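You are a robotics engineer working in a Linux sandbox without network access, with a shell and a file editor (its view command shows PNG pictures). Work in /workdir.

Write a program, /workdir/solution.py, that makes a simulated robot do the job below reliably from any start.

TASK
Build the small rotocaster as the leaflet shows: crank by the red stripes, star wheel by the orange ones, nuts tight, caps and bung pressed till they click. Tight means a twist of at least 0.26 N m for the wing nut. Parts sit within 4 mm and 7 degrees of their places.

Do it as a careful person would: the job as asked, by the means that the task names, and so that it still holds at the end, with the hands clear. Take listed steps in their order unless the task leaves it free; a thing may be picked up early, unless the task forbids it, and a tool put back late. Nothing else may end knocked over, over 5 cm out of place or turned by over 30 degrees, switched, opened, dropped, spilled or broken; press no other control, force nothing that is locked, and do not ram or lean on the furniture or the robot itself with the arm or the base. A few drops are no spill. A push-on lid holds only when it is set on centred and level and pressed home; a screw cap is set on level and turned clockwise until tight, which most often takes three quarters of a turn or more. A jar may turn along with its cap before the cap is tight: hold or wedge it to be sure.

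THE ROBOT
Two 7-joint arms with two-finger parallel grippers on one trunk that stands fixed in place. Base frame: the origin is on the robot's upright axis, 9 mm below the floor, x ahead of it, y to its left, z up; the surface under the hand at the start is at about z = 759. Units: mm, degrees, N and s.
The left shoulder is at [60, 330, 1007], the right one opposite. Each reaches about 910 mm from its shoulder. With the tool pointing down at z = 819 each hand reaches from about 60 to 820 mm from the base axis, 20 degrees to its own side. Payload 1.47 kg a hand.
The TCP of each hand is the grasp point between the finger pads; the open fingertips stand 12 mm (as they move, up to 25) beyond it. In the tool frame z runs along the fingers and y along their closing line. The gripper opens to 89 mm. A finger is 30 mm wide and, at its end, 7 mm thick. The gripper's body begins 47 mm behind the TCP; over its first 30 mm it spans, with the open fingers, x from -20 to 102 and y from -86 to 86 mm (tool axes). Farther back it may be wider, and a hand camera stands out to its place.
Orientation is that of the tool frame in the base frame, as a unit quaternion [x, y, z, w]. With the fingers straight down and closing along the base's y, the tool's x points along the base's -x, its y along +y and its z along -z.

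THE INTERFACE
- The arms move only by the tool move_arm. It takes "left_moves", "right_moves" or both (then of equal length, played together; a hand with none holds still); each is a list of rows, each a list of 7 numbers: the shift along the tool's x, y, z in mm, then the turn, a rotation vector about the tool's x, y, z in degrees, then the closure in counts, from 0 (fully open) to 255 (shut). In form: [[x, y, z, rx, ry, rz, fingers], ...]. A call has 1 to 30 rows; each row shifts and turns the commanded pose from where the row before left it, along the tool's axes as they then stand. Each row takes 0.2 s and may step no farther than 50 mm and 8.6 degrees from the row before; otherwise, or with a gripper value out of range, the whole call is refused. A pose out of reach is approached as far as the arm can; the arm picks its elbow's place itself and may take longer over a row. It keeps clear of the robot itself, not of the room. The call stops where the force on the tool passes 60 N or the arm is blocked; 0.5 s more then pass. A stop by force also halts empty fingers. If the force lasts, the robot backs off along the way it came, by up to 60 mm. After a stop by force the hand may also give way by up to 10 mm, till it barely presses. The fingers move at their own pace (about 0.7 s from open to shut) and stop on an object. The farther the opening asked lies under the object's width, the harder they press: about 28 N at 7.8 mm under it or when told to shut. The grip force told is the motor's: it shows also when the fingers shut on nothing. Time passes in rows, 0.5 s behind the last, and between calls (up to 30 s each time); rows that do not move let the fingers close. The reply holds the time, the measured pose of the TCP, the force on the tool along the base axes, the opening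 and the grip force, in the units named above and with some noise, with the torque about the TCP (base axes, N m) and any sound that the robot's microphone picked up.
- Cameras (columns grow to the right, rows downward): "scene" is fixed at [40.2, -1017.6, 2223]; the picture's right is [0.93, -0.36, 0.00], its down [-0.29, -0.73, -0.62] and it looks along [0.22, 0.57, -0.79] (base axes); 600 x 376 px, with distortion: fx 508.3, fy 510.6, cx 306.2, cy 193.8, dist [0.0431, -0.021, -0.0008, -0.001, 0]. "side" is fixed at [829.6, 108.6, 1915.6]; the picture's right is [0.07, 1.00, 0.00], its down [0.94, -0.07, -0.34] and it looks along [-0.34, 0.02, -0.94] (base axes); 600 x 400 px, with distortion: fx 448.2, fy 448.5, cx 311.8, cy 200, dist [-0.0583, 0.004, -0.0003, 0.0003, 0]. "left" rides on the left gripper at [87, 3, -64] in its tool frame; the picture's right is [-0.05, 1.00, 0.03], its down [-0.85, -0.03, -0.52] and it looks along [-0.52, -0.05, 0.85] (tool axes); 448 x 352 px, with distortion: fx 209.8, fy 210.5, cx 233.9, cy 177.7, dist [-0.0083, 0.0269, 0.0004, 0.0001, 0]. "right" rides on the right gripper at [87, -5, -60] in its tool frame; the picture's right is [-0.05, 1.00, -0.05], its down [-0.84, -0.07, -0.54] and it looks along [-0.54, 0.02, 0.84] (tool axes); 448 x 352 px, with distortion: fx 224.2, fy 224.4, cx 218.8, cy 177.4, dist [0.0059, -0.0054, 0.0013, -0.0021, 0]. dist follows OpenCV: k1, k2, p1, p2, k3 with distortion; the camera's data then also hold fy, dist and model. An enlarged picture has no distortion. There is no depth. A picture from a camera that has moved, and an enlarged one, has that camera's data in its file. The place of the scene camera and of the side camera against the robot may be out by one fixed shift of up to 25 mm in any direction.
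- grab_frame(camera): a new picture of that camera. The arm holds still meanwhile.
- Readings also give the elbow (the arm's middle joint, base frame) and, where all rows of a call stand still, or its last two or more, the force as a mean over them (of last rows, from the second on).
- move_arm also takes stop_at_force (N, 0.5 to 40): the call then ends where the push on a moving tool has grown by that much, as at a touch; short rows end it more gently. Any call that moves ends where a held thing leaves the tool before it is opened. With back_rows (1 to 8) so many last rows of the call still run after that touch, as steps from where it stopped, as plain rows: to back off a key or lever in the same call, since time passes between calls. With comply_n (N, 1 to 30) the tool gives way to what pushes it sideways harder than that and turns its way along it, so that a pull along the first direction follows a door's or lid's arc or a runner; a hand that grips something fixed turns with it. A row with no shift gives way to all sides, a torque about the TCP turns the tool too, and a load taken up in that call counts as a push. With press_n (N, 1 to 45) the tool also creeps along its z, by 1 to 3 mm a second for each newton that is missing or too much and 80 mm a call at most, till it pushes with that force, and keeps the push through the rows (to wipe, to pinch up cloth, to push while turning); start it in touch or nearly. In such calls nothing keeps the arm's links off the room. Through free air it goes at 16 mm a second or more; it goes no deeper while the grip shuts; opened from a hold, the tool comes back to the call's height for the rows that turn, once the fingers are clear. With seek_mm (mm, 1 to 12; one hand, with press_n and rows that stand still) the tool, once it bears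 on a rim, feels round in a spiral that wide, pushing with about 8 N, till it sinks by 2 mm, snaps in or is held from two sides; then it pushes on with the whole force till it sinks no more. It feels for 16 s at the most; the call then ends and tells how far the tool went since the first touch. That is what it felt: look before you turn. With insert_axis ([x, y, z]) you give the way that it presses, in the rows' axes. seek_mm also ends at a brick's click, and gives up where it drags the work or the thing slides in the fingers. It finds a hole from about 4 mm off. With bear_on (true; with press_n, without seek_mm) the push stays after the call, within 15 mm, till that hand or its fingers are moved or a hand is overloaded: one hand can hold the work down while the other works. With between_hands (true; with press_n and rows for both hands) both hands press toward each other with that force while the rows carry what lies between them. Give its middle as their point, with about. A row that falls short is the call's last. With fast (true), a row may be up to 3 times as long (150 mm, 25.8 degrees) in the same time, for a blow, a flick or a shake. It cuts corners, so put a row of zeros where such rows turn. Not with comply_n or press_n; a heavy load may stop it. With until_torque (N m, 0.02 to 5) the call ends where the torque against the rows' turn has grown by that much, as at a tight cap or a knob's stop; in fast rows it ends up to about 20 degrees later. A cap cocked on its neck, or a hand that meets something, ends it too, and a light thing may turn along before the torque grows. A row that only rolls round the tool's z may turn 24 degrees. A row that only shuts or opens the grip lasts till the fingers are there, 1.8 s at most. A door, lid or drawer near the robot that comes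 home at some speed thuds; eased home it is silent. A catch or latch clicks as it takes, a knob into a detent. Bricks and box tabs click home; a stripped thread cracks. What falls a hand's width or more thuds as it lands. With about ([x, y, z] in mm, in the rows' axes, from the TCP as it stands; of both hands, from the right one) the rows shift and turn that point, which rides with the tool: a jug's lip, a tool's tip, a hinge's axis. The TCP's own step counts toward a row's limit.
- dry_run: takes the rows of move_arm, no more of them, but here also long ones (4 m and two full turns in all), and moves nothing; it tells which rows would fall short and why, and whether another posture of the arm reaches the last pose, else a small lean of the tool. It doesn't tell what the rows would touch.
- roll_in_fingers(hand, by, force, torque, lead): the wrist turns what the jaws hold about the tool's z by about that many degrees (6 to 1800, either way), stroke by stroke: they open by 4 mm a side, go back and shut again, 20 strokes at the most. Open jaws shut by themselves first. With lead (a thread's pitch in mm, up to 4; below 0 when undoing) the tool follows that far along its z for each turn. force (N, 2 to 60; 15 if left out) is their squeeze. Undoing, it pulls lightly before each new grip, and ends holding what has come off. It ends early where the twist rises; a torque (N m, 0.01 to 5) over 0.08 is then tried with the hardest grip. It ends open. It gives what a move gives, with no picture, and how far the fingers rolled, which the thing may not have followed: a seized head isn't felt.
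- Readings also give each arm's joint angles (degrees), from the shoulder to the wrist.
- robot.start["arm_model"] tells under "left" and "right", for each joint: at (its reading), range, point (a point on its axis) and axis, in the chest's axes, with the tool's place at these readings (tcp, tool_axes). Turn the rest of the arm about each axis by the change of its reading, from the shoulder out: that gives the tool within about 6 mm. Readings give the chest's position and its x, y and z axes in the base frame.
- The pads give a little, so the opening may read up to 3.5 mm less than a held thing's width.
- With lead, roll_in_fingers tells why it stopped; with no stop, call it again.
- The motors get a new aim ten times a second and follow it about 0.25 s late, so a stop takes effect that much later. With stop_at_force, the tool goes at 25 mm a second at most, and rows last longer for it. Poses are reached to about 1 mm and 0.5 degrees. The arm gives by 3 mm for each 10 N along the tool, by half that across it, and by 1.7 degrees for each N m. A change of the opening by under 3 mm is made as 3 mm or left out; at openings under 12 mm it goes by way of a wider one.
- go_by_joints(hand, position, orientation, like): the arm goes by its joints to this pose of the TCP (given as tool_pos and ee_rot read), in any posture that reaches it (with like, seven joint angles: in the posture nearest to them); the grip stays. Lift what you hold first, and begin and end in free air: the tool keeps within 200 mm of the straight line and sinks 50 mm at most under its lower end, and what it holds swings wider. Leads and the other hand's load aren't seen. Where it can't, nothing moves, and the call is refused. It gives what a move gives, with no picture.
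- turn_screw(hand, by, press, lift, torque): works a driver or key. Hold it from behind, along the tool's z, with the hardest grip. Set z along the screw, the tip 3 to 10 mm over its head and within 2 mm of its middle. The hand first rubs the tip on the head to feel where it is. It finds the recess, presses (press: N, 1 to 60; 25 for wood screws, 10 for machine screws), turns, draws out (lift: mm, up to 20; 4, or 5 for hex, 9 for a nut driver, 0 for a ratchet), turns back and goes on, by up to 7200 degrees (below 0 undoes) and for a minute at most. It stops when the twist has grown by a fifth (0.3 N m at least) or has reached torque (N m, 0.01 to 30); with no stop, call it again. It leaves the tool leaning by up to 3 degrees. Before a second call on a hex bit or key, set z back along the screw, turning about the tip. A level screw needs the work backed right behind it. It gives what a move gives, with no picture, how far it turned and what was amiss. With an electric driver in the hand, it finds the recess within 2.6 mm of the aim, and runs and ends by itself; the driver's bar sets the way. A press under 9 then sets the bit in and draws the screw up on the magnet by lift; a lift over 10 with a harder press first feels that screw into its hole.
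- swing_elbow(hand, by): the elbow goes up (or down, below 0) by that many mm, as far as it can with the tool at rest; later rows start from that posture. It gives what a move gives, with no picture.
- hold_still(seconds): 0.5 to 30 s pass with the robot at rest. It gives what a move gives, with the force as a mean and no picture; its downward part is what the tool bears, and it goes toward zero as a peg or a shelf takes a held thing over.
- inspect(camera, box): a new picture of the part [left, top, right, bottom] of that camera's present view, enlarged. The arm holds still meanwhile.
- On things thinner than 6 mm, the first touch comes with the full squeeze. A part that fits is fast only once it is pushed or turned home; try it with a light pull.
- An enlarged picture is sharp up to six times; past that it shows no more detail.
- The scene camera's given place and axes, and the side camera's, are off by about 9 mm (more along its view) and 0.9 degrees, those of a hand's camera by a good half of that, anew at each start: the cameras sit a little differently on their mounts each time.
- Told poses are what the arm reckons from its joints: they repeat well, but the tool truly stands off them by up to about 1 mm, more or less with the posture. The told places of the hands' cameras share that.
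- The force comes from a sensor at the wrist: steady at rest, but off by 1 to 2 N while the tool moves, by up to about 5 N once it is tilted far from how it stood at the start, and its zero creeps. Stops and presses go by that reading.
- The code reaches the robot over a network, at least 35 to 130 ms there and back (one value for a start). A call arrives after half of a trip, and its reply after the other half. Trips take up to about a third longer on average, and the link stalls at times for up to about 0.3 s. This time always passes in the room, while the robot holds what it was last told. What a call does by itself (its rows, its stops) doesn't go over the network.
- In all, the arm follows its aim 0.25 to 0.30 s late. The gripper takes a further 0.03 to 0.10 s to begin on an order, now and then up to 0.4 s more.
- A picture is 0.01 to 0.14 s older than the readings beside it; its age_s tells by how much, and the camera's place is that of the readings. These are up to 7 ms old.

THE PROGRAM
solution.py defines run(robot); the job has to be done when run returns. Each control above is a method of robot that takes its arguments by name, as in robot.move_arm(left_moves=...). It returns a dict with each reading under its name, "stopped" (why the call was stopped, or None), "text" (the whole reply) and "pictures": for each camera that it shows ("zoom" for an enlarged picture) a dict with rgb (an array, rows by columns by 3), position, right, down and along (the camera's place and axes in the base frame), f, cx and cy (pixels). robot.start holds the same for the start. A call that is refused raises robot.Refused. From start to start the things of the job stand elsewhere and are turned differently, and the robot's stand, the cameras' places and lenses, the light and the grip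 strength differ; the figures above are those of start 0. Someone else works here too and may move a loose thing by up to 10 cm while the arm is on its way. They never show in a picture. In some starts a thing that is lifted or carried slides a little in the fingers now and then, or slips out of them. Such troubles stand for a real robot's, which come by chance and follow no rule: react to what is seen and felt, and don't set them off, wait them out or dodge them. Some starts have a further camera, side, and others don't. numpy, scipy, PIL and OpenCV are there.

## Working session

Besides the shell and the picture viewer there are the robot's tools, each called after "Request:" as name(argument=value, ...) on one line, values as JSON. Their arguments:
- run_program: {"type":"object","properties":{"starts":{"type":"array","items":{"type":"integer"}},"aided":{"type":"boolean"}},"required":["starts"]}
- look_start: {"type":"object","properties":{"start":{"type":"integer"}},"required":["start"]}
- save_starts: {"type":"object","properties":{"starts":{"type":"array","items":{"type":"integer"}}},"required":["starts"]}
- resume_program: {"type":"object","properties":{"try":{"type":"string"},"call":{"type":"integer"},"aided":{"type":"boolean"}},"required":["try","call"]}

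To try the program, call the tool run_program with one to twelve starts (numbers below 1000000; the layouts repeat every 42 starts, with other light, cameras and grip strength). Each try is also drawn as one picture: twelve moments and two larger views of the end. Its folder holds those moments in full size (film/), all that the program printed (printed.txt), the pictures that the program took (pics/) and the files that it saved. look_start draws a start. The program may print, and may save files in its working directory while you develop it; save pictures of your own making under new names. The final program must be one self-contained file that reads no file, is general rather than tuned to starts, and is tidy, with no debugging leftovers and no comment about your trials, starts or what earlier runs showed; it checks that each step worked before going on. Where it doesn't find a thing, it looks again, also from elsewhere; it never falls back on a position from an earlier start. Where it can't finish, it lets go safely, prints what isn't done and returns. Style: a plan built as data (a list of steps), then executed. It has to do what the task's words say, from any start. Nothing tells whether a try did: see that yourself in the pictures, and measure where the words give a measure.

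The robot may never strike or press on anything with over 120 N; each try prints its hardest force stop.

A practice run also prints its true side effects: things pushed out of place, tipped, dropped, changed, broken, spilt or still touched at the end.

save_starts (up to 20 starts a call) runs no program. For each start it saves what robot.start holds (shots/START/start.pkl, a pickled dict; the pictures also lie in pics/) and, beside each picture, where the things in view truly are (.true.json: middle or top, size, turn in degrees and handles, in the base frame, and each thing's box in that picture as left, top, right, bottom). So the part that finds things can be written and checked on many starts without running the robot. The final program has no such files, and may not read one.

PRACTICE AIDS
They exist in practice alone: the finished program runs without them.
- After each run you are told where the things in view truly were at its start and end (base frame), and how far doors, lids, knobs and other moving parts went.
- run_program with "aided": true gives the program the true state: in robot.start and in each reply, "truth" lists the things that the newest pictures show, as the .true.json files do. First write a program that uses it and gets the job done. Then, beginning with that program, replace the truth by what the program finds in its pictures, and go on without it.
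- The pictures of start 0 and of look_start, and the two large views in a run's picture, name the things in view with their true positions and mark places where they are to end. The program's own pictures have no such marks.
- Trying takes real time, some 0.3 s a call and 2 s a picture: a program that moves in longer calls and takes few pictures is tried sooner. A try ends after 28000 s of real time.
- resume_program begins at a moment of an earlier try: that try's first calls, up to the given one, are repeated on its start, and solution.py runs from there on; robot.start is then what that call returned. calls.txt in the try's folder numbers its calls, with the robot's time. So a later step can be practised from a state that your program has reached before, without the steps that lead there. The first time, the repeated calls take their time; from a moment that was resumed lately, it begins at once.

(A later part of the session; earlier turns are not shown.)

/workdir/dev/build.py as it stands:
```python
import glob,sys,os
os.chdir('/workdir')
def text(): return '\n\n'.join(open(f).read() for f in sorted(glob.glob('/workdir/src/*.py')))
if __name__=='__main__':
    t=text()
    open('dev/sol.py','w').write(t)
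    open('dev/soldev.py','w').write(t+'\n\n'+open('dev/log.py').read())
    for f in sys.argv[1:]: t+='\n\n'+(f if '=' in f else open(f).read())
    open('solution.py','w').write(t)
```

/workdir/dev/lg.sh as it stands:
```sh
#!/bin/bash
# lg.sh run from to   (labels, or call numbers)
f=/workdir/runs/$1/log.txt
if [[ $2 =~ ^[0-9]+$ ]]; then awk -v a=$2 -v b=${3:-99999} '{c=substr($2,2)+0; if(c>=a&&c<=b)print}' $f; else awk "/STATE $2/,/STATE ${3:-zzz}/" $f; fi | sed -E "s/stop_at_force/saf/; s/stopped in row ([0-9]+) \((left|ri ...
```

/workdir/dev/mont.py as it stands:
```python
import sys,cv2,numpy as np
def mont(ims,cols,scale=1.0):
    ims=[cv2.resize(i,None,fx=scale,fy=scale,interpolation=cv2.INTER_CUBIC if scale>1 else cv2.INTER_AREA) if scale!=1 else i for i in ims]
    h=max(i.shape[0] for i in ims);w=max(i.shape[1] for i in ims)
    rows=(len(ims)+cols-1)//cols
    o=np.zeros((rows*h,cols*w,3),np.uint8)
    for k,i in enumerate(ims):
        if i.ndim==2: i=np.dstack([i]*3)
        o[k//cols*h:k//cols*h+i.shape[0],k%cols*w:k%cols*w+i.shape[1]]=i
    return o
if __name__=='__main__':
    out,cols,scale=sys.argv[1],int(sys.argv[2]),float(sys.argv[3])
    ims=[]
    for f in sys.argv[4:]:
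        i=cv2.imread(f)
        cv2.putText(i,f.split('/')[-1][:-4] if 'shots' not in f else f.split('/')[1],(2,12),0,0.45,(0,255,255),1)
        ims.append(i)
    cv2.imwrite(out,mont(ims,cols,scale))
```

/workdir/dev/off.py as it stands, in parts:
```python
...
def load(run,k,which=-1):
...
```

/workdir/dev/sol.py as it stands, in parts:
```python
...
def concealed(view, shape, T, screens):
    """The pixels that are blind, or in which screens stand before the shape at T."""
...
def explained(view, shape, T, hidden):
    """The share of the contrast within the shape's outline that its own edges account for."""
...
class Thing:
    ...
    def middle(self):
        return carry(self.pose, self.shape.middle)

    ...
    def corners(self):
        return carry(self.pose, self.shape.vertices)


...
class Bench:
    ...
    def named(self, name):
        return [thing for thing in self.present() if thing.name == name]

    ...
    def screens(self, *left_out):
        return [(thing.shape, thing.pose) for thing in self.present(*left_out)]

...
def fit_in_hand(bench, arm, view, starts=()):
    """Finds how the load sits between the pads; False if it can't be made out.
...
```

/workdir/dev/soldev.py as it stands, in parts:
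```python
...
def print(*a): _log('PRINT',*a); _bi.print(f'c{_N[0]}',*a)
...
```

```bash
cd /workdir; dev/lg.sh 024_start3 peg | head -30; cat dev/show.py
```

```text
[c70 p26] == STATE peg
[c70 p26] take peg right .08 [0, 0] w 13.05 [536. -432. 766.]
[c72 p27] sight peg [-.5 -.2 .] [-. -. -.6] sup .86
[c81 p28] hand peg [1.3 .2 -1.] [-.3 .3 -.] sup .91
[c82 p29] sight board [-.2 .3 .] [-. -. -.] sup .86
[c86 p30] hand peg [.2 . -.] [-.1 -. .] sup .93
[c86 p30] host board [. -.1 -.5] [-. -. .] sup .94
[c88 p30] r {saf: 3} TOUCH [477.9 36.4 797.5] F [.8 .3 .4] M [-.05 .01 .01] g 12.8
[c89 p30] r {p6} [478.1 36.5 797.5] F [-1.4 -2.1 6.] M [-.07 .11 .02] g 12.8
[c89 p30] SHORT .41
[c90 p30] r {p1} [477.9 36.3 797.5] F [.3 .1 .1] M [-.01 .02 .] g 12.8
[c92 p31] hand peg [. -. -.] [. . .] sup .82
[c92 p31] host board [-.8 -.5 -.2] [-. -. .] sup .94
[c94 p32] hand peg [.1 -. -.1] [.1 . -.] sup .92
[c94 p32] host board [-.9 -.3 -.4] [-. -. .] sup .94
[c96 p32] r {saf: 3} TOUCH [477.6 36.6 809.5] F [1.7 -.2 -1.2] M [. -.15 .] g 12.8
[c97 p32] r {p6} [476.9 37.1 797.4] F [.5 -1.2 2.5] M [-.06 -.04 .01] g 12.8
[c98 p32] r {p1} [476.9 37. 797.4] F [.7 -.4 .3] M [.01 -.03 .01] g 12.8
[c100 p32] r {saf: 3} TOUCH [477.1 36.9 797.4] F [.1 -.2 .2] M [.01 . .01] g 12.8
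[c101 p32] r {p6} [477.2 37. 797.4] F [-1.9 -2.1 5.7] M [-.1 .08 .01] g 12.8
[c101 p32] SHORT .52
[c102 p32] r {p1} [476.9 37. 797.4] F [2.3 -1.1 .] M [-.03 -.1 .01] g 12.8
[c104 p33] hand peg [-. . .] [. . .] sup .78
[c104 p33] host board [-1.7 -.7 -.1] [-. -. .1] sup .94
[c106 p34] hand peg [. . -.1] [. . -.] sup .92
[c106 p34] host board [-1.9 -.5 -.1] [-. -. .1] sup .95
[c108 p34] r {saf: 3} TOUCH [475.4 37. 810.5] F [. -.4 .6] M [.02 .04 .01] g 12.8
[c109 p34] r {p6} [475.7 37.4 810.5] F [-.4 -1.7 6.2] M [.02 .07 .01] g 12.8
[c109 p34] SHORT 13.98
[c110 p34] r {p1} [474.9 37.1 810.5] F [-.1 -.4 .8] M [.03 .04 .01] g 12.8
from off import *
def show(run,idx,out='/tmp/s.png',k=1.5,cols=3,raw=False):
    D,S=pickle.load(open(f'/workdir/runs/{run}/data.pkl','rb')); sc=S[-1]['scale']; sh={}; ims=[]
    def shape(n):
        if n not in sh: sh[n]=Shape(LEAFLET) if n=='leaflet' else Shape(SOLIDS[n],sc)
        return sh[n]
    for i in idx:
        d=D[i-1]; v=mkview(d); v.mount=d['cal']; last={}
        for n,T,U in d['fits']:
            if n in SOLIDS: last[n]=U
        items=[] if raw else [(shape(n),U) for n,U in last.items()]
        im=overlay(v,items,k*448/v.size[0]); cv2.putText(im,f'p{i}',(4,18),0,.6,(0,255,255),2); ims.append(im)
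    h=max(i.shape[0] for i in ims); w=max(i.shape[1] for i in ims); cols=min(cols,len(ims)); rows=-(-len(ims)//cols)
    M=np.zeros((rows*h,cols*w,3),np.uint8)
    for j,im in enumerate(ims): M[j//cols*h:j//cols*h+im.shape[0],j%cols*w:j%cols*w+im.shape[1]]=im
    cv2.imwrite(out,M)
if __name__=='__main__':
    a=sys.argv[2:]; o={}
    for x in [x for x in a if '=' in x]: o[x.split('=')[0]]=eval(x.split('=')[1])
    show(sys.argv[1],[int(x) for x in a if '=' not in x],**o)
```

```bash
cd /workdir/dev; cat > /tmp/t.py <<'E'
from off import *
b,V=load(24,3,'peg')
for n in (31,33):
    v=V[n-1]; arm=v.arm; arm.load=b.named('peg')[0]; arm.hold=v.d['hold']; arm.reading=dict(arm.reading); arm.reading[arm.side+'_finger_gap']=v.gap
    print(fit_in_hand(b,arm,v,[]), explained(v,arm.load.shape,arm.load.pose,concealed(v,arm.load.shape,arm.load.pose,b.screens(arm.load))))
E
PYTHONPATH=. python3 /tmp/t.py
```

```text
Traceback (most recent call last):
  File "/tmp/t.py", line 1, in <module>
    from off import *
  File "/workdir/dev/off.py", line 2, in <module>
    from soldev import *
  File "/workdir/dev/soldev.py", line 6, in <module>
    import cv2
ModuleNotFoundError: No module named 'cv2'
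```

```bash
cd /workdir/dev; cp /tmp/t.py t_.py; python3 t_.py
```

```text
True 0.71267015
True 0.70956534
```

```bash
cd /workdir; cat runs/024_start1/printed.txt; tail -2 runs/024_start1/calls.txt; python3 dev/build.py dev/log.py "_LIMIT=12000"; free -m; du -sh runs; df -h . | tail -1
```

```text
c362 plain-side upright's cap: the black cap isn't where it was
c402 plain-side upright's cap: the right hand can't get down to its place
c570 crank: the crank met something on its way down
c576 crank: the crank has slipped out of the fingers
c625 star wheel: the star wheel has slipped out of the fingers
c1071 The rotocaster is built.
c1071 real 1998 cpu 104 pics 180
1070 1907.7 s move_arm
1071 1908.8 s move_arm
               total        used        free      shared  buff/cache   available
Mem:            3984         382        3274          13         554        3602
Swap:              0           0           0
1.9G	runs
/dev/vda        252G  3.4G   78G   5% /
```

Request:
run_program(starts=[2,3,5,6])

```text
start 2: the program ran to its end; ended at 1832 s after 1071 calls; force stops 1, the hardest at 60 N; side effects: none; picture: runs/025_start2/film.png
truly, at the start (base frame, mm): caster base board middle [466.0, 22.0, 764.0], turned 92.0 degrees; upright middle [751.0, -202.0, 820.0], turned -159.0 degrees; frame rest middle [308.0, 505.0, 801.0], turned 170.0 degrees; upright middle [772.0, -257.0, 820.0], turned -159.0 degrees; frame rest middle [416.0, 527.0, 801.0], turned 121.0 degrees; striker peg middle [650.0, -103.0, 766.0], turned -72.0 degrees; outer frame middle [744.0, 536.0, 757.0], turned -80.0 degrees; inner frame middle [502.0, 320.0, 777.0], turned 171.0 degrees; star wheel middle [730.0, -369.0, 750.0], turned 72.0 degrees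; crank middle [737.0, -90.0, 752.0], turned -155.0 degrees; lower mould half middle [401.0, -424.0, 756.0], turned -59.0 degrees; upper mould half middle [528.0, -381.0, 754.0], turned 3.0 degrees; clamp batten middle [536.0, -539.0, 748.0], turned -164.0 degrees; blue bearing cap middle [624.0, -292.0, 750.0], turned 6.0 degrees; blue bearing cap middle [525.0, -232.0, 750.0], turned 125.0 degrees; black bearing cap middle [592.0, -193.0, 753.0], turned -59.0 degrees
truly, at the end (base frame, mm): caster base board middle [467.0, 22.0, 764.0], turned 92.0 degrees; upright middle [463.0, 150.0, 821.0], turned -178.0 degrees; frame rest middle [400.0, 21.0, 810.0], turned 92.0 degrees; upright middle [470.0, -105.0, 821.0], turned -178.0 degrees; frame rest middle [534.0, 24.0, 810.0], turned 91.0 degrees; striker peg middle [466.0, 43.0, 773.0], turned 34.0 degrees; outer frame middle [467.0, 34.0, 882.0], turned 92.0 degrees; inner frame middle [477.0, 24.0, 902.0], turned 91.0 degrees; star wheel middle [564.0, 26.0, 886.0], turned 92.0 degrees; crank middle [488.0, 195.0, 884.0], turned 92.0 degrees; lower mould half middle [467.0, 23.0, 887.0], turned -89.0 degrees; upper mould half middle [468.0, 23.0, 907.0], turned -89.0 degrees; clamp batten middle [467.0, 24.0, 922.0], turned -89.0 degrees; blue bearing cap middle [470.0, -105.0, 893.0], turned -179.0 degrees; blue bearing cap middle [463.0, 150.0, 893.0], turned 2.0 degrees; black bearing cap middle [544.0, 26.0, 893.0], turned -89.0 degrees
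c553 star wheel: the star wheel has slipped out of the fingers
c579 star wheel: the star wheel met something on its way down
c1071 The rotocaster is built.
c1071 real 2207 cpu 79 pics 176

start 3: the program ran to its end; ended at 1563 s after 890 calls; force stops 0; side effects: none; picture: runs/025_start3/film.png
truly, at the start (base frame, mm): caster base board middle [459.0, 39.0, 764.0], turned -7.0 degrees; upright middle [691.0, -285.0, 818.0], turned 175.0 degrees; frame rest middle [305.0, 370.0, 799.0], turned -97.0 degrees; upright middle [685.0, -341.0, 818.0], turned 175.0 degrees; frame rest middle [455.0, 379.0, 799.0], turned 126.0 degrees; striker peg middle [536.0, -431.0, 766.0], turned 38.0 degrees; outer frame middle [700.0, 437.0, 757.0], turned 63.0 degrees; inner frame middle [464.0, 249.0, 776.0], turned 85.0 degrees; star wheel middle [771.0, -408.0, 764.0], turned 103.0 degrees; crank middle [489.0, -181.0, 752.0], turned 95.0 degrees; lower mould half middle [380.0, -652.0, 757.0], turned 37.0 degrees; upper mould half middle [721.0, -121.0, 754.0], turned -43.0 degrees; clamp batten middle [480.0, -285.0, 749.0], turned -98.0 degrees; black bearing cap middle [396.0, -306.0, 751.0], turned 133.0 degrees; black bearing cap middle [553.0, -369.0, 751.0], turned 22.0 degrees; blue bearing cap middle [605.0, -403.0, 753.0], turned -93.0 degrees
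truly, at the end (base frame, mm): caster base board middle [455.0, 42.0, 764.0], turned -7.0 degrees; upright middle [576.0, 29.0, 819.0], turned 83.0 degrees; frame rest middle [462.0, 106.0, 808.0], turned -6.0 degrees; upright middle [334.0, 57.0, 819.0], turned -97.0 degrees; frame rest middle [448.0, -21.0, 808.0], turned -7.0 degrees; striker peg middle [475.0, 40.0, 772.0], turned 54.0 degrees; outer frame middle [464.0, 42.0, 876.0], turned -7.0 degrees; inner frame middle [453.0, 34.0, 895.0], turned -6.0 degrees; star wheel middle [444.0, -47.0, 880.0], turned 174.0 degrees; crank middle [609.0, 0.0, 878.0], turned -7.0 degrees; lower mould half middle [454.0, 44.0, 881.0], turned -6.0 degrees; upper mould half middle [454.0, 44.0, 899.0], turned 174.0 degrees; clamp batten middle [454.0, 44.0, 914.0], turned 174.0 degrees; black bearing cap middle [576.0, 29.0, 887.0], turned -97.0 degrees; black bearing cap middle [334.0, 57.0, 887.0], turned 84.0 degrees; blue bearing cap middle [446.0, -29.0, 887.0], turned -7.0 degrees
c304 red-side upright's cap: the fingers missed the black cap
c313 red-side upright's cap: the fingers missed the black cap
c324 red-side upright's cap: the fingers missed the black cap
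c818 second wing nut: no wing nut lies so that it can be taken
c826 second wing nut: no wing nut lies so that it can be taken
c834 second wing nut: no wing nut lies so that it can be taken
c842 second wing nut: no wing nut lies so that it can be taken
c858 second wing nut: no wing nut lies so that it can be taken
c875 second wing nut: no wing nut lies so that it can be taken
c885 second wing nut: the wing nut isn't where it was
c889 Not done: second wing nut, first wing nut, second wing nut, first wing nut, bung
c889 real 1365 cpu 149 pics 174

start 5: the program ran to its end; ended at 1775 s after 1011 calls; force stops 0; side effects: none; picture: runs/025_start5/film.png
truly, at the start (base frame, mm): caster base board middle [527.0, 69.0, 774.0], turned -103.0 degrees; upright middle [705.0, -199.0, 830.0], turned -178.0 degrees; frame rest middle [360.0, 587.0, 811.0], turned 93.0 degrees; upright middle [708.0, -257.0, 830.0], turned -178.0 degrees; frame rest middle [462.0, 592.0, 811.0], turned 164.0 degrees; striker peg middle [467.0, -423.0, 776.0], turned -9.0 degrees; outer frame middle [763.0, 518.0, 767.0], turned 110.0 degrees; inner frame middle [377.0, 336.0, 787.0], turned -126.0 degrees; star wheel middle [710.0, -316.0, 792.0], turned 92.0 degrees; crank middle [290.0, -422.0, 762.0], turned -116.0 degrees; lower mould half middle [358.0, -497.0, 766.0], turned -64.0 degrees; upper mould half middle [521.0, -328.0, 764.0], turned 61.0 degrees; clamp batten middle [333.0, -306.0, 758.0], turned -1.0 degrees; blue bearing cap middle [430.0, -280.0, 760.0], turned 109.0 degrees; blue bearing cap middle [340.0, -120.0, 760.0], turned 102.0 degrees; black bearing cap middle [476.0, -216.0, 760.0], turned -51.0 degrees
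truly, at the end (base frame, mm): caster base board middle [528.0, 69.0, 774.0], turned -103.0 degrees; upright middle [557.0, 191.0, 831.0], turned 167.0 degrees; frame rest middle [592.0, 54.0, 819.0], turned -104.0 degrees; upright middle [499.0, -54.0, 831.0], turned -13.0 degrees; frame rest middle [464.0, 84.0, 819.0], turned -103.0 degrees; outer frame middle [526.0, 60.0, 890.0], turned -103.0 degrees; inner frame middle [519.0, 72.0, 910.0], turned -104.0 degrees; star wheel middle [436.0, 92.0, 894.0], turned 76.0 degrees; crank middle [465.0, -84.0, 892.0], turned -103.0 degrees; lower mould half middle [529.0, 70.0, 896.0], turned 76.0 degrees; upper mould half middle [530.0, 70.0, 914.0], turned -104.0 degrees; clamp batten middle [529.0, 69.0, 930.0], turned -104.0 degrees; blue bearing cap middle [499.0, -54.0, 901.0], turned 166.0 degrees; blue bearing cap middle [557.0, 191.0, 901.0], turned -13.0 degrees; black bearing cap middle [601.0, 52.0, 901.0], turned -103.0 degrees; black bearing cap middle [454.0, 87.0, 901.0], turned 77.0 degrees
c1007 The rotocaster is built.
c1007 real 2020 cpu 85 pics 163

start 6: the program ran to its end; ended at 1611 s after 916 calls; force stops 0; side effects: none; picture: runs/025_start6/film.png
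truly, at the start (base frame, mm): caster base board middle [427.0, 23.0, 774.0], turned 143.0 degrees; upright middle [657.0, -279.0, 834.0], turned 170.0 degrees; frame rest middle [407.0, 639.0, 813.0], turned -172.0 degrees; upright middle [646.0, -341.0, 834.0], turned 168.0 degrees; frame rest middle [335.0, 516.0, 813.0], turned -43.0 degrees; striker peg middle [360.0, -455.0, 776.0], turned -124.0 degrees; outer frame middle [703.0, 408.0, 766.0], turned -13.0 degrees; inner frame middle [359.0, 357.0, 787.0], turned 78.0 degrees; star wheel middle [635.0, -404.0, 793.0], turned 80.0 degrees; crank middle [281.0, -580.0, 761.0], turned 119.0 degrees; lower mould half middle [726.0, -545.0, 766.0], turned -138.0 degrees; upper mould half middle [478.0, -562.0, 763.0], turned -50.0 degrees; clamp batten middle [326.0, -212.0, 757.0], turned -170.0 degrees; black bearing cap middle [492.0, -248.0, 759.0], turned -176.0 degrees; black bearing cap middle [549.0, -324.0, 759.0], turned -98.0 degrees; blue bearing cap middle [444.0, -348.0, 759.0], turned -166.0 degrees
truly, at the end (base frame, mm): caster base board middle [427.0, 23.0, 774.0], turned 143.0 degrees; upright middle [536.0, -59.0, 835.0], turned -127.0 degrees; frame rest middle [384.0, -34.0, 823.0], turned 143.0 degrees; upright middle [319.0, 105.0, 835.0], turned -127.0 degrees; frame rest middle [471.0, 80.0, 823.0], turned 143.0 degrees; striker peg middle [409.0, 37.0, 783.0], turned 11.0 degrees; outer frame middle [419.0, 30.0, 900.0], turned 143.0 degrees; inner frame middle [435.0, 32.0, 921.0], turned 143.0 degrees; star wheel middle [635.0, -404.0, 793.0], turned 80.0 degrees; crank middle [281.0, -580.0, 761.0], turned 119.0 degrees; lower mould half middle [726.0, -545.0, 766.0],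 turned -138.0 degrees; upper mould half middle [478.0, -562.0, 763.0], turned -50.0 degrees; clamp batten middle [326.0, -212.0, 757.0], turned -170.0 degrees; black bearing cap middle [536.0, -59.0, 911.0], turned -127.0 degrees; black bearing cap middle [319.0, 105.0, 911.0], turned 53.0 degrees; blue bearing cap middle [444.0, -348.0, 759.0], turned -166.0 degrees
c717 red-side upright's cap: the black cap won't go in
c851 orange-side frame cap: the left hand can't get down to its place
c858 orange-side frame cap: the left hand can't get down to its place
c865 orange-side frame cap: the left hand can't get down to its place
c872 orange-side frame cap: the left hand can't get down to its place
c879 orange-side frame cap: the left hand can't get down to its place
c886 orange-side frame cap: the left hand can't get down to its place
c893 orange-side frame cap: the left hand can't get down to its place
c898 Not done: orange-side frame cap, plain-side frame cap, crank, star wheel, lower mould, upper mould, batten, first wing nut, second wing nut, first wing nut, second wing nut, first wing nut, bung
c898 real 1127 cpu 54 pics 109
```

```bash
cd /workdir; dev/lg.sh 025_start3 296 335 | cut -c1-160
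```

```text
[c297 p70] sight black cap [-.1 .1 -.1] [-.3 -. .2] sup .9
[c302 p70] l {saf: 5} {the left forearm leant on something, up to 29 N: } [412.9 -300.6 786.4] F [-.4 .3 .7] M [-.01 -.18 .11] g 55.6
[c303 p70] l {} {the left forearm leant on something, up to 32 N: , hardest press of base, trunk or arm so far: 32 N} [412. -300.2 786.] F [. -.1 1.3] M [.07 -.
[c304 p70] l {} {the left forearm leant on something, up to 29 N: , hardest press of base, trunk or arm so far: 32 N} [412.9 -300.6 785.8] F [.3 -.1 .6] M [. -.
[c304 p70] PRINT red-side uprights cap: the fingers missed the black cap
[c305 p70] l {} {the left forearm leant on something, up to 28 N: , hardest press of base, trunk or arm so far: 32 N} [407.6 -295.9 791.7] F [.2 .1 1.] M [.02 -
[c306 p70] l {} {hardest press of base, trunk or arm so far: 32 N} [408.1 -296.3 826.8] F [.1 -.2 1.] M [.05 -.19 .04] g 56.0
[c306 p70] (state)
[c306 p70] take black cap left 29.57 [60, 30] w 35.98 [396. -306. 751.]
[c307 p70] l {} {hardest press of base, trunk or arm so far: 32 N} [407.4 -295.9 821.5] F [.1 .1 1.1] M [.03 -.19 .07] g 66.1
[c308 p71] sight black cap [. .1 .] [-. . .] sup .9
[c309 p71] l {} {hardest press of base, trunk or arm so far: 32 N} [407.3 -295.7 790.7] F [-.2 -.1 1.5] M [.08 -.25 .07] g 56.0
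[c310 p71] l {} {hardest press of base, trunk or arm so far: 32 N} [407.5 -296. 791.6] F [-.3 -.2 1.] M [.04 -.21 .07] g 56.0
[c311 p71] l {saf: 5} {the left forearm leant on something, up to 26 N: , hardest press of base, trunk or arm so far: 32 N} [411.8 -299.7 785.] F [.4 -.2 1.1] M
[c312 p71] l {} {the left forearm leant on something, up to 26 N: , hardest press of base, trunk or arm so far: 32 N} [411.3 -300.1 785.] F [-.1 . 1.3] M [.05 -
[c313 p71] l {} {the left forearm leant on something, up to 26 N: , hardest press of base, trunk or arm so far: 32 N} [411.6 -299.6 784.5] F [.1 . 1.1] M [.04 -
[c313 p71] PRINT red-side uprights cap: the fingers missed the black cap
[c314 p71] l {} {the left forearm leant on something, up to 25 N: , hardest press of base, trunk or arm so far: 32 N} [407.8 -295.8 791.6] F [.4 -.3 .9] M [.05 
[c315 p71] l {} {hardest press of base, trunk or arm so far: 32 N} [407.7 -296. 826.5] F [.3 -.1 1.4] M [.08 -.2 .03] g 56.0
[c315 p71] (state)
[c315 p71] take black cap left 35.58 [60, 30] w 35.98 [396. -306. 751.]
[c316 p71] l {} {hardest press of base, trunk or arm so far: 32 N} [408.3 -296.1 821.7] F [-.3 . 1.] M [.03 -.22 .09] g 66.1
[c317 p72] sight black cap [-.1 -.3 -.1] [. -. -.] sup .9
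[c318 p72] l {} {hardest press of base, trunk or arm so far: 32 N} [408. -295.5 791.4] F [.3 .1 1.2] M [.03 -.18 .05] g 56.0
[c319 p72] l {} {hardest press of base, trunk or arm so far: 32 N} [407.7 -296.6 791.4] F [.5 .1 .9] M [.03 -.14 .03] g 56.0
[c320 p72] l {} {hardest press of base, trunk or arm so far: 32 N} [407.8 -296.5 791.4] F [.4 .1 1.] M [.02 -.16 .04] g 56.0
[c321 p72] l {} {hardest press of base, trunk or arm so far: 32 N} [407.8 -296. 792.4] F [.4 .1 .5] M [-.01 -.12 .04] g 56.0
[c322 p72] l {saf: 5} {the left forearm leant on something, up to 26 N: , hardest press of base, trunk or arm so far: 32 N} [412.7 -299.8 785.1] F [.1 -.1 .9] M
[c323 p72] l {} {the left forearm leant on something, up to 28 N: , hardest press of base, trunk or arm so far: 32 N} [413.1 -299.2 783.3] F [.1 -.6 .9] M [.06 
[c324 p72] l {} {the left forearm leant on something, up to 25 N: , hardest press of base, trunk or arm so far: 32 N} [412.1 -299.8 784.3] F [.1 -.3 .8] M [.04 
[c324 p72] PRINT red-side uprights cap: the fingers missed the black cap
[c325 p72] l {} {the left forearm leant on something, up to 25 N: , hardest press of base, trunk or arm so far: 32 N} [407.6 -296.6 791.4] F [.1 -.3 1.2] M [.07
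[c326 p72] l {} {hardest press of base, trunk or arm so far: 32 N} [408. -295.8 826.7] F [-.2 -.1 .9] M [.03 -.19 .08] g 55.6
[c326 p72] (state)
[c326 p72] take black cap right 2.61 [0, 0] w 35.98 [397. -307. 751.]
[c327 p72] l {} {hardest press of base, trunk or arm so far: 32 N} [257.7 619.6 1120.6] F [.6 . .7] M [.01 .07 .] g 55.6
[c328 p72] l {} {hardest press of base, trunk or arm so far: 32 N} [257.4 619.3 1120.2] F [.5 .1 .] M [. .07 .] g 55.6
[c329 p72] l {} {hardest press of base, trunk or arm so far: 32 N} [260.6 620. 1120.5] F [. .2 .1] M [-.02 . .01] g 55.6
[c330 p72] r {} {hardest press of base, trunk or arm so far: 32 N} [397.5 -305.8 822.] F [. -.3 .4] M [.05 . .01] g 65.5
[c331 p73] sight black cap [-.3 -1.3 .] [-. -. -.1] sup .91
[c332 p73] r {} {hardest press of base, trunk or arm so far: 32 N} [395.8 -304.8 789.2] F [. -.1 .4] M [.02 . .01] g 55.6
[c333 p73] r {} {hardest press of base, trunk or arm so far: 32 N} [396.8 -305.6 790.3] F [.3 -.2 .2] M [.02 .04 .01] g 55.6
[c334 p73] r {} {hardest press of base, trunk or arm so far: 32 N} [396.7 -305.5 790.2] F [.4 -.1 .2] M [.01 .06 .] g 55.6
[c335 p73] r {} {hardest press of base, trunk or arm so far: 32 N} [396.6 -305.5 790.3] F [.2 . .1] M [-.01 .04 .] g 55.6
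```

```bash
cd /workdir; dev/lg.sh 025_start3 815 890 | cut -c1-170; grep -n "surveyed\|take wing" runs/025_start3/log.txt
```

```text
[c815 p145] l {} {hardest press of base, trunk or arm so far: 32 N} [738.6 167.7 812.8] F [.6 .6 -.3] M [-.03 -.02 -.12] g .0
[c817 p146] l {} {hardest press of base, trunk or arm so far: 32 N} [719.6 163.7 859.8] F [.4 .6 -.1] M [-.07 .01 -.02] g .0
[c818 p147] examine wing nut .44 [820.5 144.2 758.2] [.67 .25 .71]
[c818 p147] PRINT second wing nut: no wing nut lies so that it can be taken
[c819 p147] l {} {hardest press of base, trunk or arm so far: 32 N} [719.2 163.6 879.7] F [.2 1. .3] M [-.12 . -.02] g .0
[c820 p147] l {} {hardest press of base, trunk or arm so far: 32 N} [718.7 163.4 914.7] F [. .8 .1] M [-.1 -.03 .] g .0
[c820 p147] (state)
[c821 p147] l {} {hardest press of base, trunk or arm so far: 32 N} [629.6 94. 1037.1] F [-.1 .1 .3] M [-.02 -.02 -.02] g .0
[c823 p148] l {} {hardest press of base, trunk or arm so far: 32 N} [652.9 183.7 1019.7] F [.3 .5 -.6] M [-.03 -.08 -.12] g .0
[c825 p149] l {} {hardest press of base, trunk or arm so far: 32 N} [673.8 275.3 1038.8] F [-.1 .6 .] M [-.07 -.06 .] g .0
[c826 p150] cand wing nut False (0.41, [826, 153, 744]) (0.39, [825, 148, 744]) (0.38, [827, 148, 744]) (0.33, [995, 138, 744])
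[c826 p150] PRINT second wing nut: no wing nut lies so that it can be taken
[c827 p150] l {} {hardest press of base, trunk or arm so far: 32 N} [673.9 275.7 1058.2] F [. .7 .1] M [-.07 -.04 -.01] g .0
[c828 p150] l {} {hardest press of base, trunk or arm so far: 32 N} [673.4 275.9 1093.1] F [-.1 .9 .2] M [-.09 -.05 .] g .0
[c828 p150] (state)
[c829 p150] l {} {hardest press of base, trunk or arm so far: 32 N} [633.3 101.4 1037.4] F [.3 .1 .] M [-.01 .04 -.01] g .0
[c831 p151] l {} {hardest press of base, trunk or arm so far: 32 N} [657.6 190.9 1018.7] F [.5 .9 -.2] M [-.07 -.02 -.16] g .0
[c833 p152] l {} {hardest press of base, trunk or arm so far: 32 N} [674.2 282.2 1037.8] F [.1 .8 -.3] M [-.1 . -.02] g .0
[c834 p153] cand wing nut False (0.43, [825, 147, 744]) (0.41, [826, 147, 744]) (0.4, [825, 153, 744]) (0.36, [1008, 138, 744])
[c834 p153] PRINT second wing nut: no wing nut lies so that it can be taken
[c835 p153] l {} {hardest press of base, trunk or arm so far: 32 N} [674.4 282.5 1058.2] F [.4 .2 -.6] M [-.04 .01 -.02] g .0
[c836 p153] l {} {hardest press of base, trunk or arm so far: 32 N} [674.2 282.6 1092.6] F [. .9 -.1] M [-.13 -.05 -.02] g .0
[c836 p153] (state)
[c837 p153] l {} {hardest press of base, trunk or arm so far: 32 N} [630.6 97.8 1038.1] F [.4 . -.1] M [.01 .04 -.01] g .0
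[c839 p154] l {} {hardest press of base, trunk or arm so far: 32 N} [657.4 184.9 1019.4] F [.4 .9 -.1] M [-.07 -.02 -.15] g .0
[c841 p155] l {} {hardest press of base, trunk or arm so far: 32 N} [673.9 277. 1037.5] F [-.7 .6 .2] M [-.05 -.12 .02] g .0
[c842 p156] cand wing nut False (0.43, [825, 147, 744]) (0.41, [827, 148, 744]) (0.4, [825, 148, 744]) (0.36, [1020, 23, 744])
[c842 p156] PRINT second wing nut: no wing nut lies so that it can be taken
[c843 p156] l {} {hardest press of base, trunk or arm so far: 32 N} [674.5 277.1 1057.9] F [-.3 .7 .1] M [-.08 -.08 .02] g .0
[c844 p156] l {} {hardest press of base, trunk or arm so far: 32 N} [674.1 276.9 1092.5] F [.2 .9 .2] M [-.09 -.01 -.02] g .0
[c844 p156] (state)
[c845 p156] l {} {hardest press of base, trunk or arm so far: 32 N} [631.1 97.7 1037.3] F [.1 .7 .] M [-.09 . -.03] g .0
[c847 p157] l {} {hardest press of base, trunk or arm so far: 32 N} [657.3 186.3 1019.5] F [.8 .5 -.3] M [-.02 . -.12] g .0
[c849 p158] l {} {hardest press of base, trunk or arm so far: 32 N} [674.4 277.3 1037.9] F [.2 .7 .5] M [-.06 -.01 -.01] g .0
[c850 p159] cand wing nut False (0.43, [826, 148, 744]) (0.4, [825, 148, 744]) (0.39, [826, 152, 744]) (0.34, [994, 138, 744])
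[c850 p159] take wing nut left 8.41 [22, 22] w 2.98 [826. 148. 754.]
[c851 p159] l {} {hardest press of base, trunk or arm so far: 32 N} [818.2 145.4 911.2] F [.3 . .] M [.03 .01 -.01] g 32.8
[c852 p160] sight wing nut [-3.1 -2.6 -1.3] [1.1 . -2.7] sup .38
[c853 p160] l {} {hardest press of base, trunk or arm so far: 32 N} [724. 183. 859.8] F [.4 .4 .2] M [-.04 .06 -.01] g .0
[c855 p161] l {} {hardest press of base, trunk or arm so far: 32 N} [739.8 166.9 813.9] F [.7 .6 -.1] M [-.03 -.01 -.13] g .0
[c857 p162] l {} {hardest press of base, trunk or arm so far: 32 N} [719.4 164. 859.5] F [.1 1. .] M [-.12 -.03 -.01] g .0
[c858 p163] examine wing nut .47 [820.3 144.5 760.5] [.63 .09 .77]
[c858 p163] PRINT second wing nut: no wing nut lies so that it can be taken
[c859 p163] l {} {hardest press of base, trunk or arm so far: 32 N} [719. 164. 879.5] F [-.5 .6 .7] M [-.03 -.1 .02] g .0
[c860 p163] l {} {hardest press of base, trunk or arm so far: 32 N} [719.1 164.4 914.5] F [-.5 .9 .4] M [-.1 -.09 .03] g .0
[c860 p163] (state)
[c861 p163] l {} {hardest press of base, trunk or arm so far: 32 N} [629.6 95.1 1036.9] F [.4 .3 .] M [-.04 .05 .] g .0
[c863 p164] l {} {hardest press of base, trunk or arm so far: 32 N} [652.9 184.4 1019.6] F [.8 .8 -.4] M [-.06 . -.14] g .0
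[c865 p165] l {} {hardest press of base, trunk or arm so far: 32 N} [673.9 275.3 1037.4] F [-.1 .4 .6] M [-.03 -.05 .01] g .0
[c866 p166] cand wing nut False (0.41, [825, 148, 744]) (0.4, [825, 148, 744]) (0.33, [994, 138, 744]) (0.33, [826, 156, 744])
[c866 p166] take wing nut left 8.2 [23, 22] w 2.98 [825. 148. 754.]
[c867 p166] l {} {hardest press of base, trunk or arm so far: 32 N} [817.4 152.4 878.6] F [.6 .6 .1] M [-.05 .05 -.08] g 32.8
[c868 p167] sight wing nut [1.2 -1.9 -.5] [-.2 -. -.5] sup .48
[c869 p167] l {} {hardest press of base, trunk or arm so far: 32 N} [737.6 177.4 862.8] F [-.1 .7 .3] M [-.09 -.01 -.03] g .0
[c870 p167] l {} {hardest press of base, trunk or arm so far: 32 N} [724.1 181.2 859.8] F [.3 -.2 .5] M [.03 .06 .01] g .0
[c872 p168] l {} {hardest press of base, trunk or arm so far: 32 N} [738.7 167.6 813.1] F [1. .7 -.2] M [-.02 .03 -.13] g .0
[c874 p169] l {} {hardest press of base, trunk or arm so far: 32 N} [719.4 163.2 860.3] F [.3 .7 1.] M [-.03 .02 -.01] g .0
[c875 p170] examine wing nut .41 [825.8 146.8 754.2] [.09 -.31 .95]
[c875 p170] PRINT second wing nut: no wing nut lies so that it can be taken
[c876 p170] l {} {hardest press of base, trunk or arm so far: 32 N} [718.9 163.4 880.2] F [.1 1. .3] M [-.12 -.03 -.01] g .0
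[c877 p170] l {} {hardest press of base, trunk or arm so far: 32 N} [719.6 163. 915.] F [.3 .3 .4] M [-.01 .01 -.01] g .0
[c877 p170] (state)
[c878 p170] l {} {hardest press of base, trunk or arm so far: 32 N} [631.3 98.3 1037.6] F [. .4 .4] M [-.05 . -.02] g .0
[c880 p171] l {} {hardest press of base, trunk or arm so far: 32 N} [657.6 185.9 1018.5] F [.4 .5 -.4] M [-.03 -.04 -.11] g .0
[c882 p172] l {} {hardest press of base, trunk or arm so far: 32 N} [673.7 277. 1037.4] F [-.1 .3 .4] M [-.01 -.04 .01] g .0
[c883 p173] cand wing nut False (0.44, [825, 147, 744]) (0.42, [825, 148, 744]) (0.4, [827, 148, 744]) (0.37, [996, 138, 744])
[c883 p173] take wing nut left 12.31 [38, 38] w 2.98 [825. 147. 754.]
[c884 p173] l {} {hardest press of base, trunk or arm so far: 32 N} [820.9 143.5 905.7] F [.7 .1 -.2] M [.04 .04 .] g 32.8
[c885 p174] sight wing nut [-.4 -3.4 -.3] [1.3 -. -1.6] sup .38
[c885 p174] PRINT second wing nut: the wing nut isnt where it was
[c886 p174] l {} {hardest press of base, trunk or arm so far: 32 N} [820.6 143.4 925.5] F [.8 .3 .3] M [-.02 .08 -.02] g 32.8
[c887 p174] l {} {hardest press of base, trunk or arm so far: 32 N} [820.6 144.2 960.9] F [1.1 .3 .1] M [-.02 .1 -.02] g 32.8
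[c887 p174] (state)
[c888 p174] l {} {hardest press of base, trunk or arm so far: 32 N} [260.3 621.7 1119.] F [.4 .1 .6] M [-.01 .06 .01] g 32.8
[c889 p174] go_b l
[c889 p174] PRINT Not done: second wing nut, first wing nut, second wing nut, first wing nut, bung
[c889 p174] == STATE end
[c889 p174] PRINT real 1365 cpu 149 pics 174
11:[122s c66 p24] surveyed 0.93 744.02 []
647:[945s c719 p137]  take wing nut right 1.19 [0, 0] w 2.98 [ 624. -215.  754.]
744:[1189s c807 p143]  take wing nut left 12.34 [37, 38] w 2.98 [825. 149. 754.]
786:[1271s c850 p159]  take wing nut left 8.41 [22, 22] w 2.98 [826. 148. 754.]
801:[1314s c866 p166]  take wing nut left 8.2 [23, 22] w 2.98 [825. 148. 754.]
817:[1359s c883 p173]  take wing nut left 12.31 [38, 38] w 2.98 [825. 147. 754.]
```

```bash
cd /workdir/dev; python3 show.py 025_start3 144 147 150 70 k=1.3 cols=2
```

```text
(no output)
```

View /tmp/s.png

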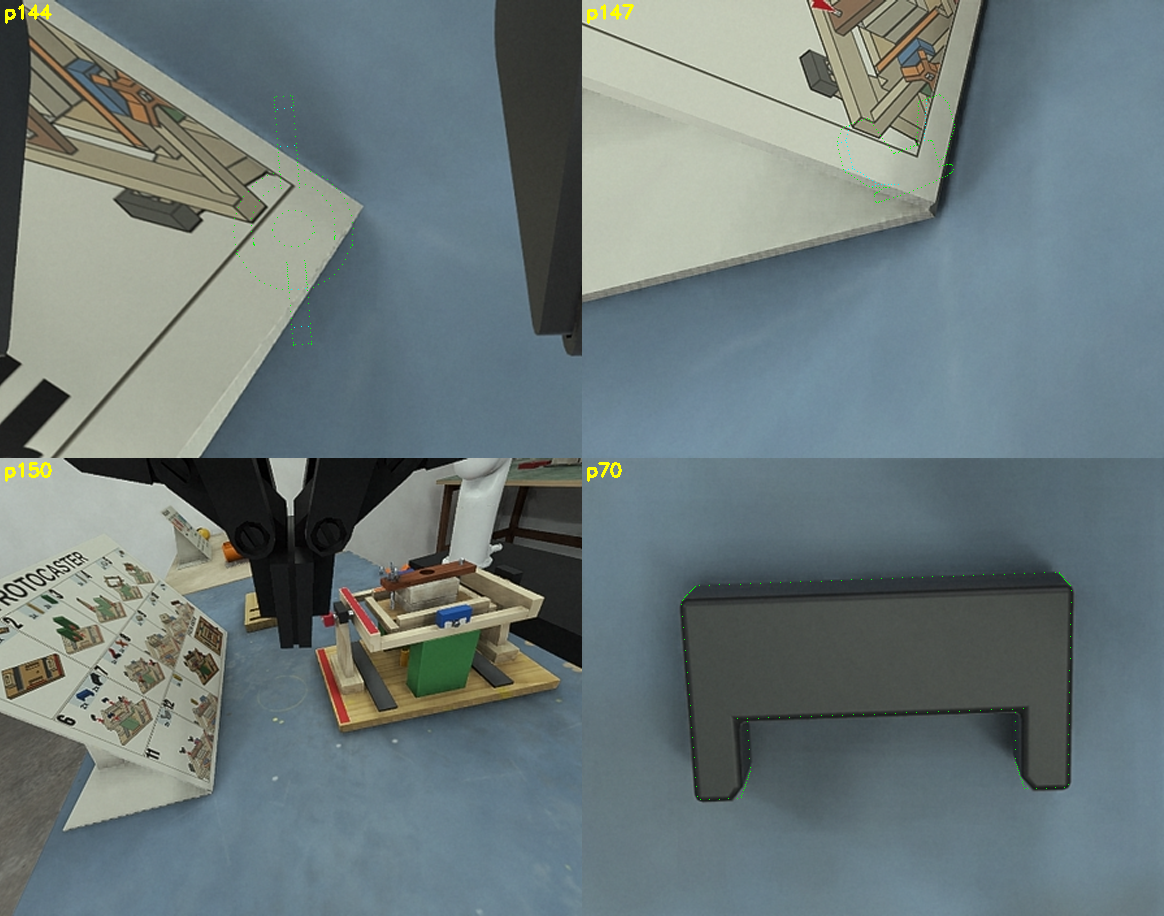

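View /workdir/runs/025_start3/film.png

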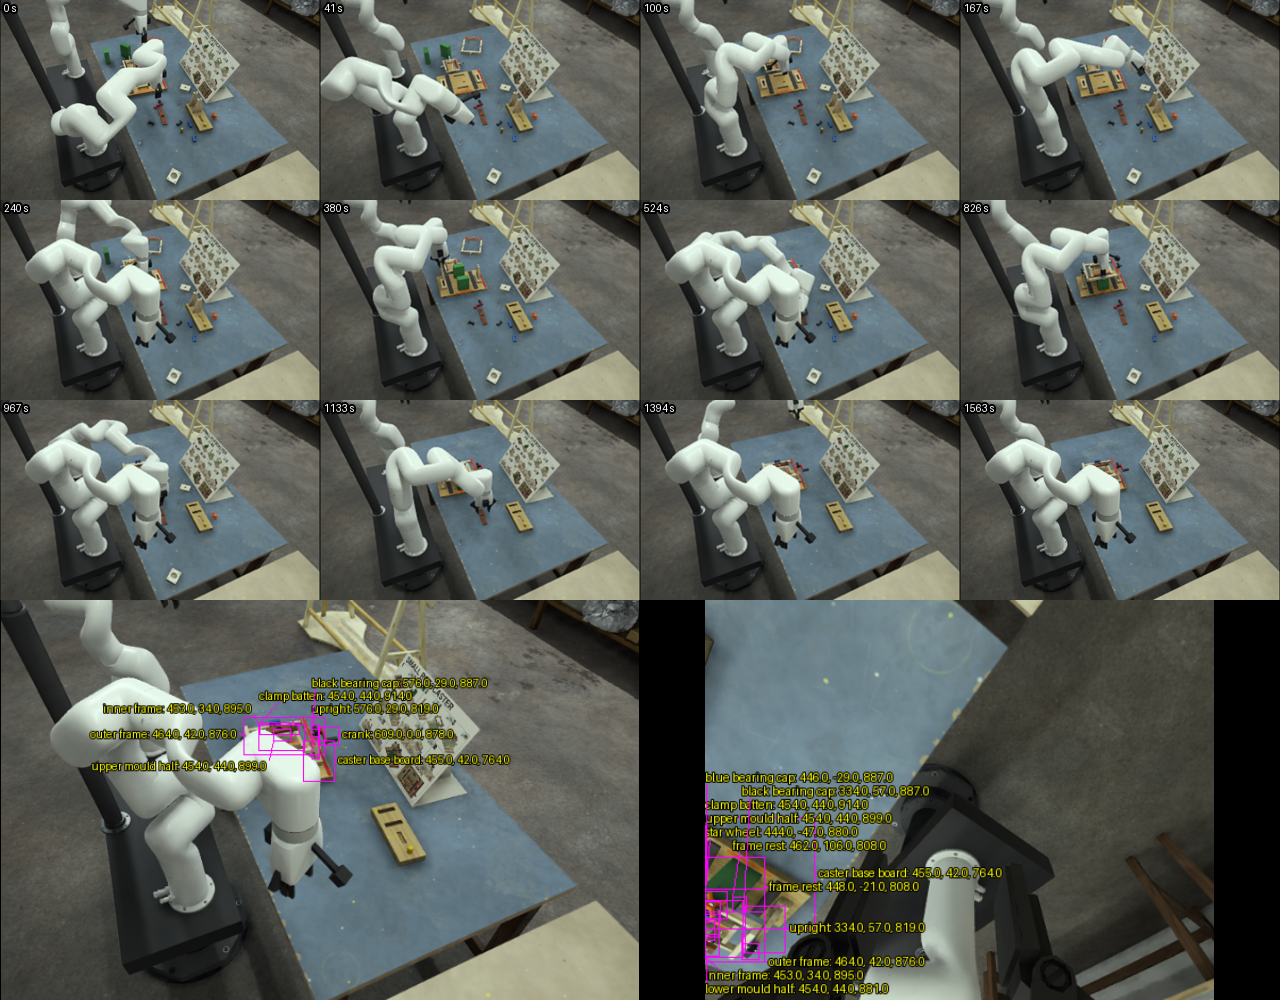

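```bash
cd /workdir; awk '/^303 move_arm/,/^304 move_arm/' runs/025_start3/texts.txt | cut -c1-700; cd dev; cat > t_.py <<'E'
from off import *
b,V=load(25,3,"red-side upright's cap")
for t in b.things: print(t.name,t.middle.round(), t.corners[:,2].max().round())
a=b.arms[0]; print(a.pivots,a.axes,a.zero)
E
python3 t_.py
```

```text
303 move_arm {} 
 clock: 509.4
left_tool_pos: [412.0, -300.2, 786.0]
left_ee_rot: [-0.308, 0.809, -0.193, -0.463]
left_contact_force: [0.0, -0.1, 1.3]
left_mean force: [-0.08, 0.04, 1.2]
left_moment: [0.07, -0.22, 0.05]
left_finger_gap: 0.0
left_grasp_force: 22.5
left_joint angles: [37.2, 74.3, 18.9, 47.3, 44.9, 70.9, -115.0]
left_elbow: [285.1, 137.9, 1038.0]
right_tool_pos: [259.7, -619.8, 1120.2]
right_ee_rot: [0.88, -0.476, 0.0, 0.001]
right_contact_force: [0.2, -0.3, -0.2]
right_mean force: [0.25, -0.1, -0.14]
right_moment: [0.04, 0.04, 0.01]
right_finger_gap: 35.6
right_grasp_force: 0.0
right_joint angles: [-54.1, -23.4, -0.9, 114.7, -0.5, 88.6, 1.8]
right_elbow: [19.0, -274.8, 1297.0]
left joints allow a turn about the tool's z of: [60.0, -290.0]
the left forearm leant on something, up to 32 N
chest position: [-0.4, 0.0, 1007.1]
chest axes: [[1.0, 0.0, 0.0006], [0.0, 1.0, 0.0], [-0.0006, 0.0, 1.0]]
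hardest press of base, trunk or arm so far: 32 N
304 move_arm {} 
board [459.  39. 766.] 784.0
leaflet [896. -89. 889.] 1034.0
rack [ 682. -369.  756.] 768.0
outer frame [468.  38. 876.] 889.0
inner frame [458.  30. 895.] 927.0
rest [453. -24. 808.] 863.0
rest [466. 102. 808.] 863.0
upright [579.  25. 819.] 885.0
upright [338.  53. 819.] 885.0
bung [ 675. -453.  778.] 793.0
batten [ 480. -286.  749.] 753.0
crank [ 490. -182.  752.] 761.0
star wheel [ 772. -408.  764.] 784.0
upper mould [ 721. -120.  754.] 764.0
lower mould [ 380. -653.  757.] 769.0
peg [479.  37. 772.] 794.0
blue cap [ 584. -496.  751.] 757.0
blue cap [ 605. -403.  753.] 762.0
black cap [ 396. -307.  751.] 757.0
black cap [ 553. -369.  751.] 757.0
wing nut [ 624. -215.  754.] 764.0
wing nut [825. 149. 754.] 764.0
[[  60.1  330.  1007.1]
 [  60.1  330.  1007.1]
 [  73.2  326.3 1299.8]
 [ 119.   300.8 1297.4]
 [ 424.7  131.2 1330.1]
 [ 424.7  131.2 1330.1]
 [ 491.3   94.2 1233.2]] [[ 0.    0.   -1.  ]
 [ 0.27  0.96  0.  ]
 [-0.04  0.01 -1.  ]
 [ 0.49  0.87 -0.01]
 [-0.87  0.48  0.13]
 [ 0.49  0.87  0.  ]
 [-0.   -0.    1.  ]] [  15.76    2.65   13.32   94.83   -0.68   82.49 -150.74]
```

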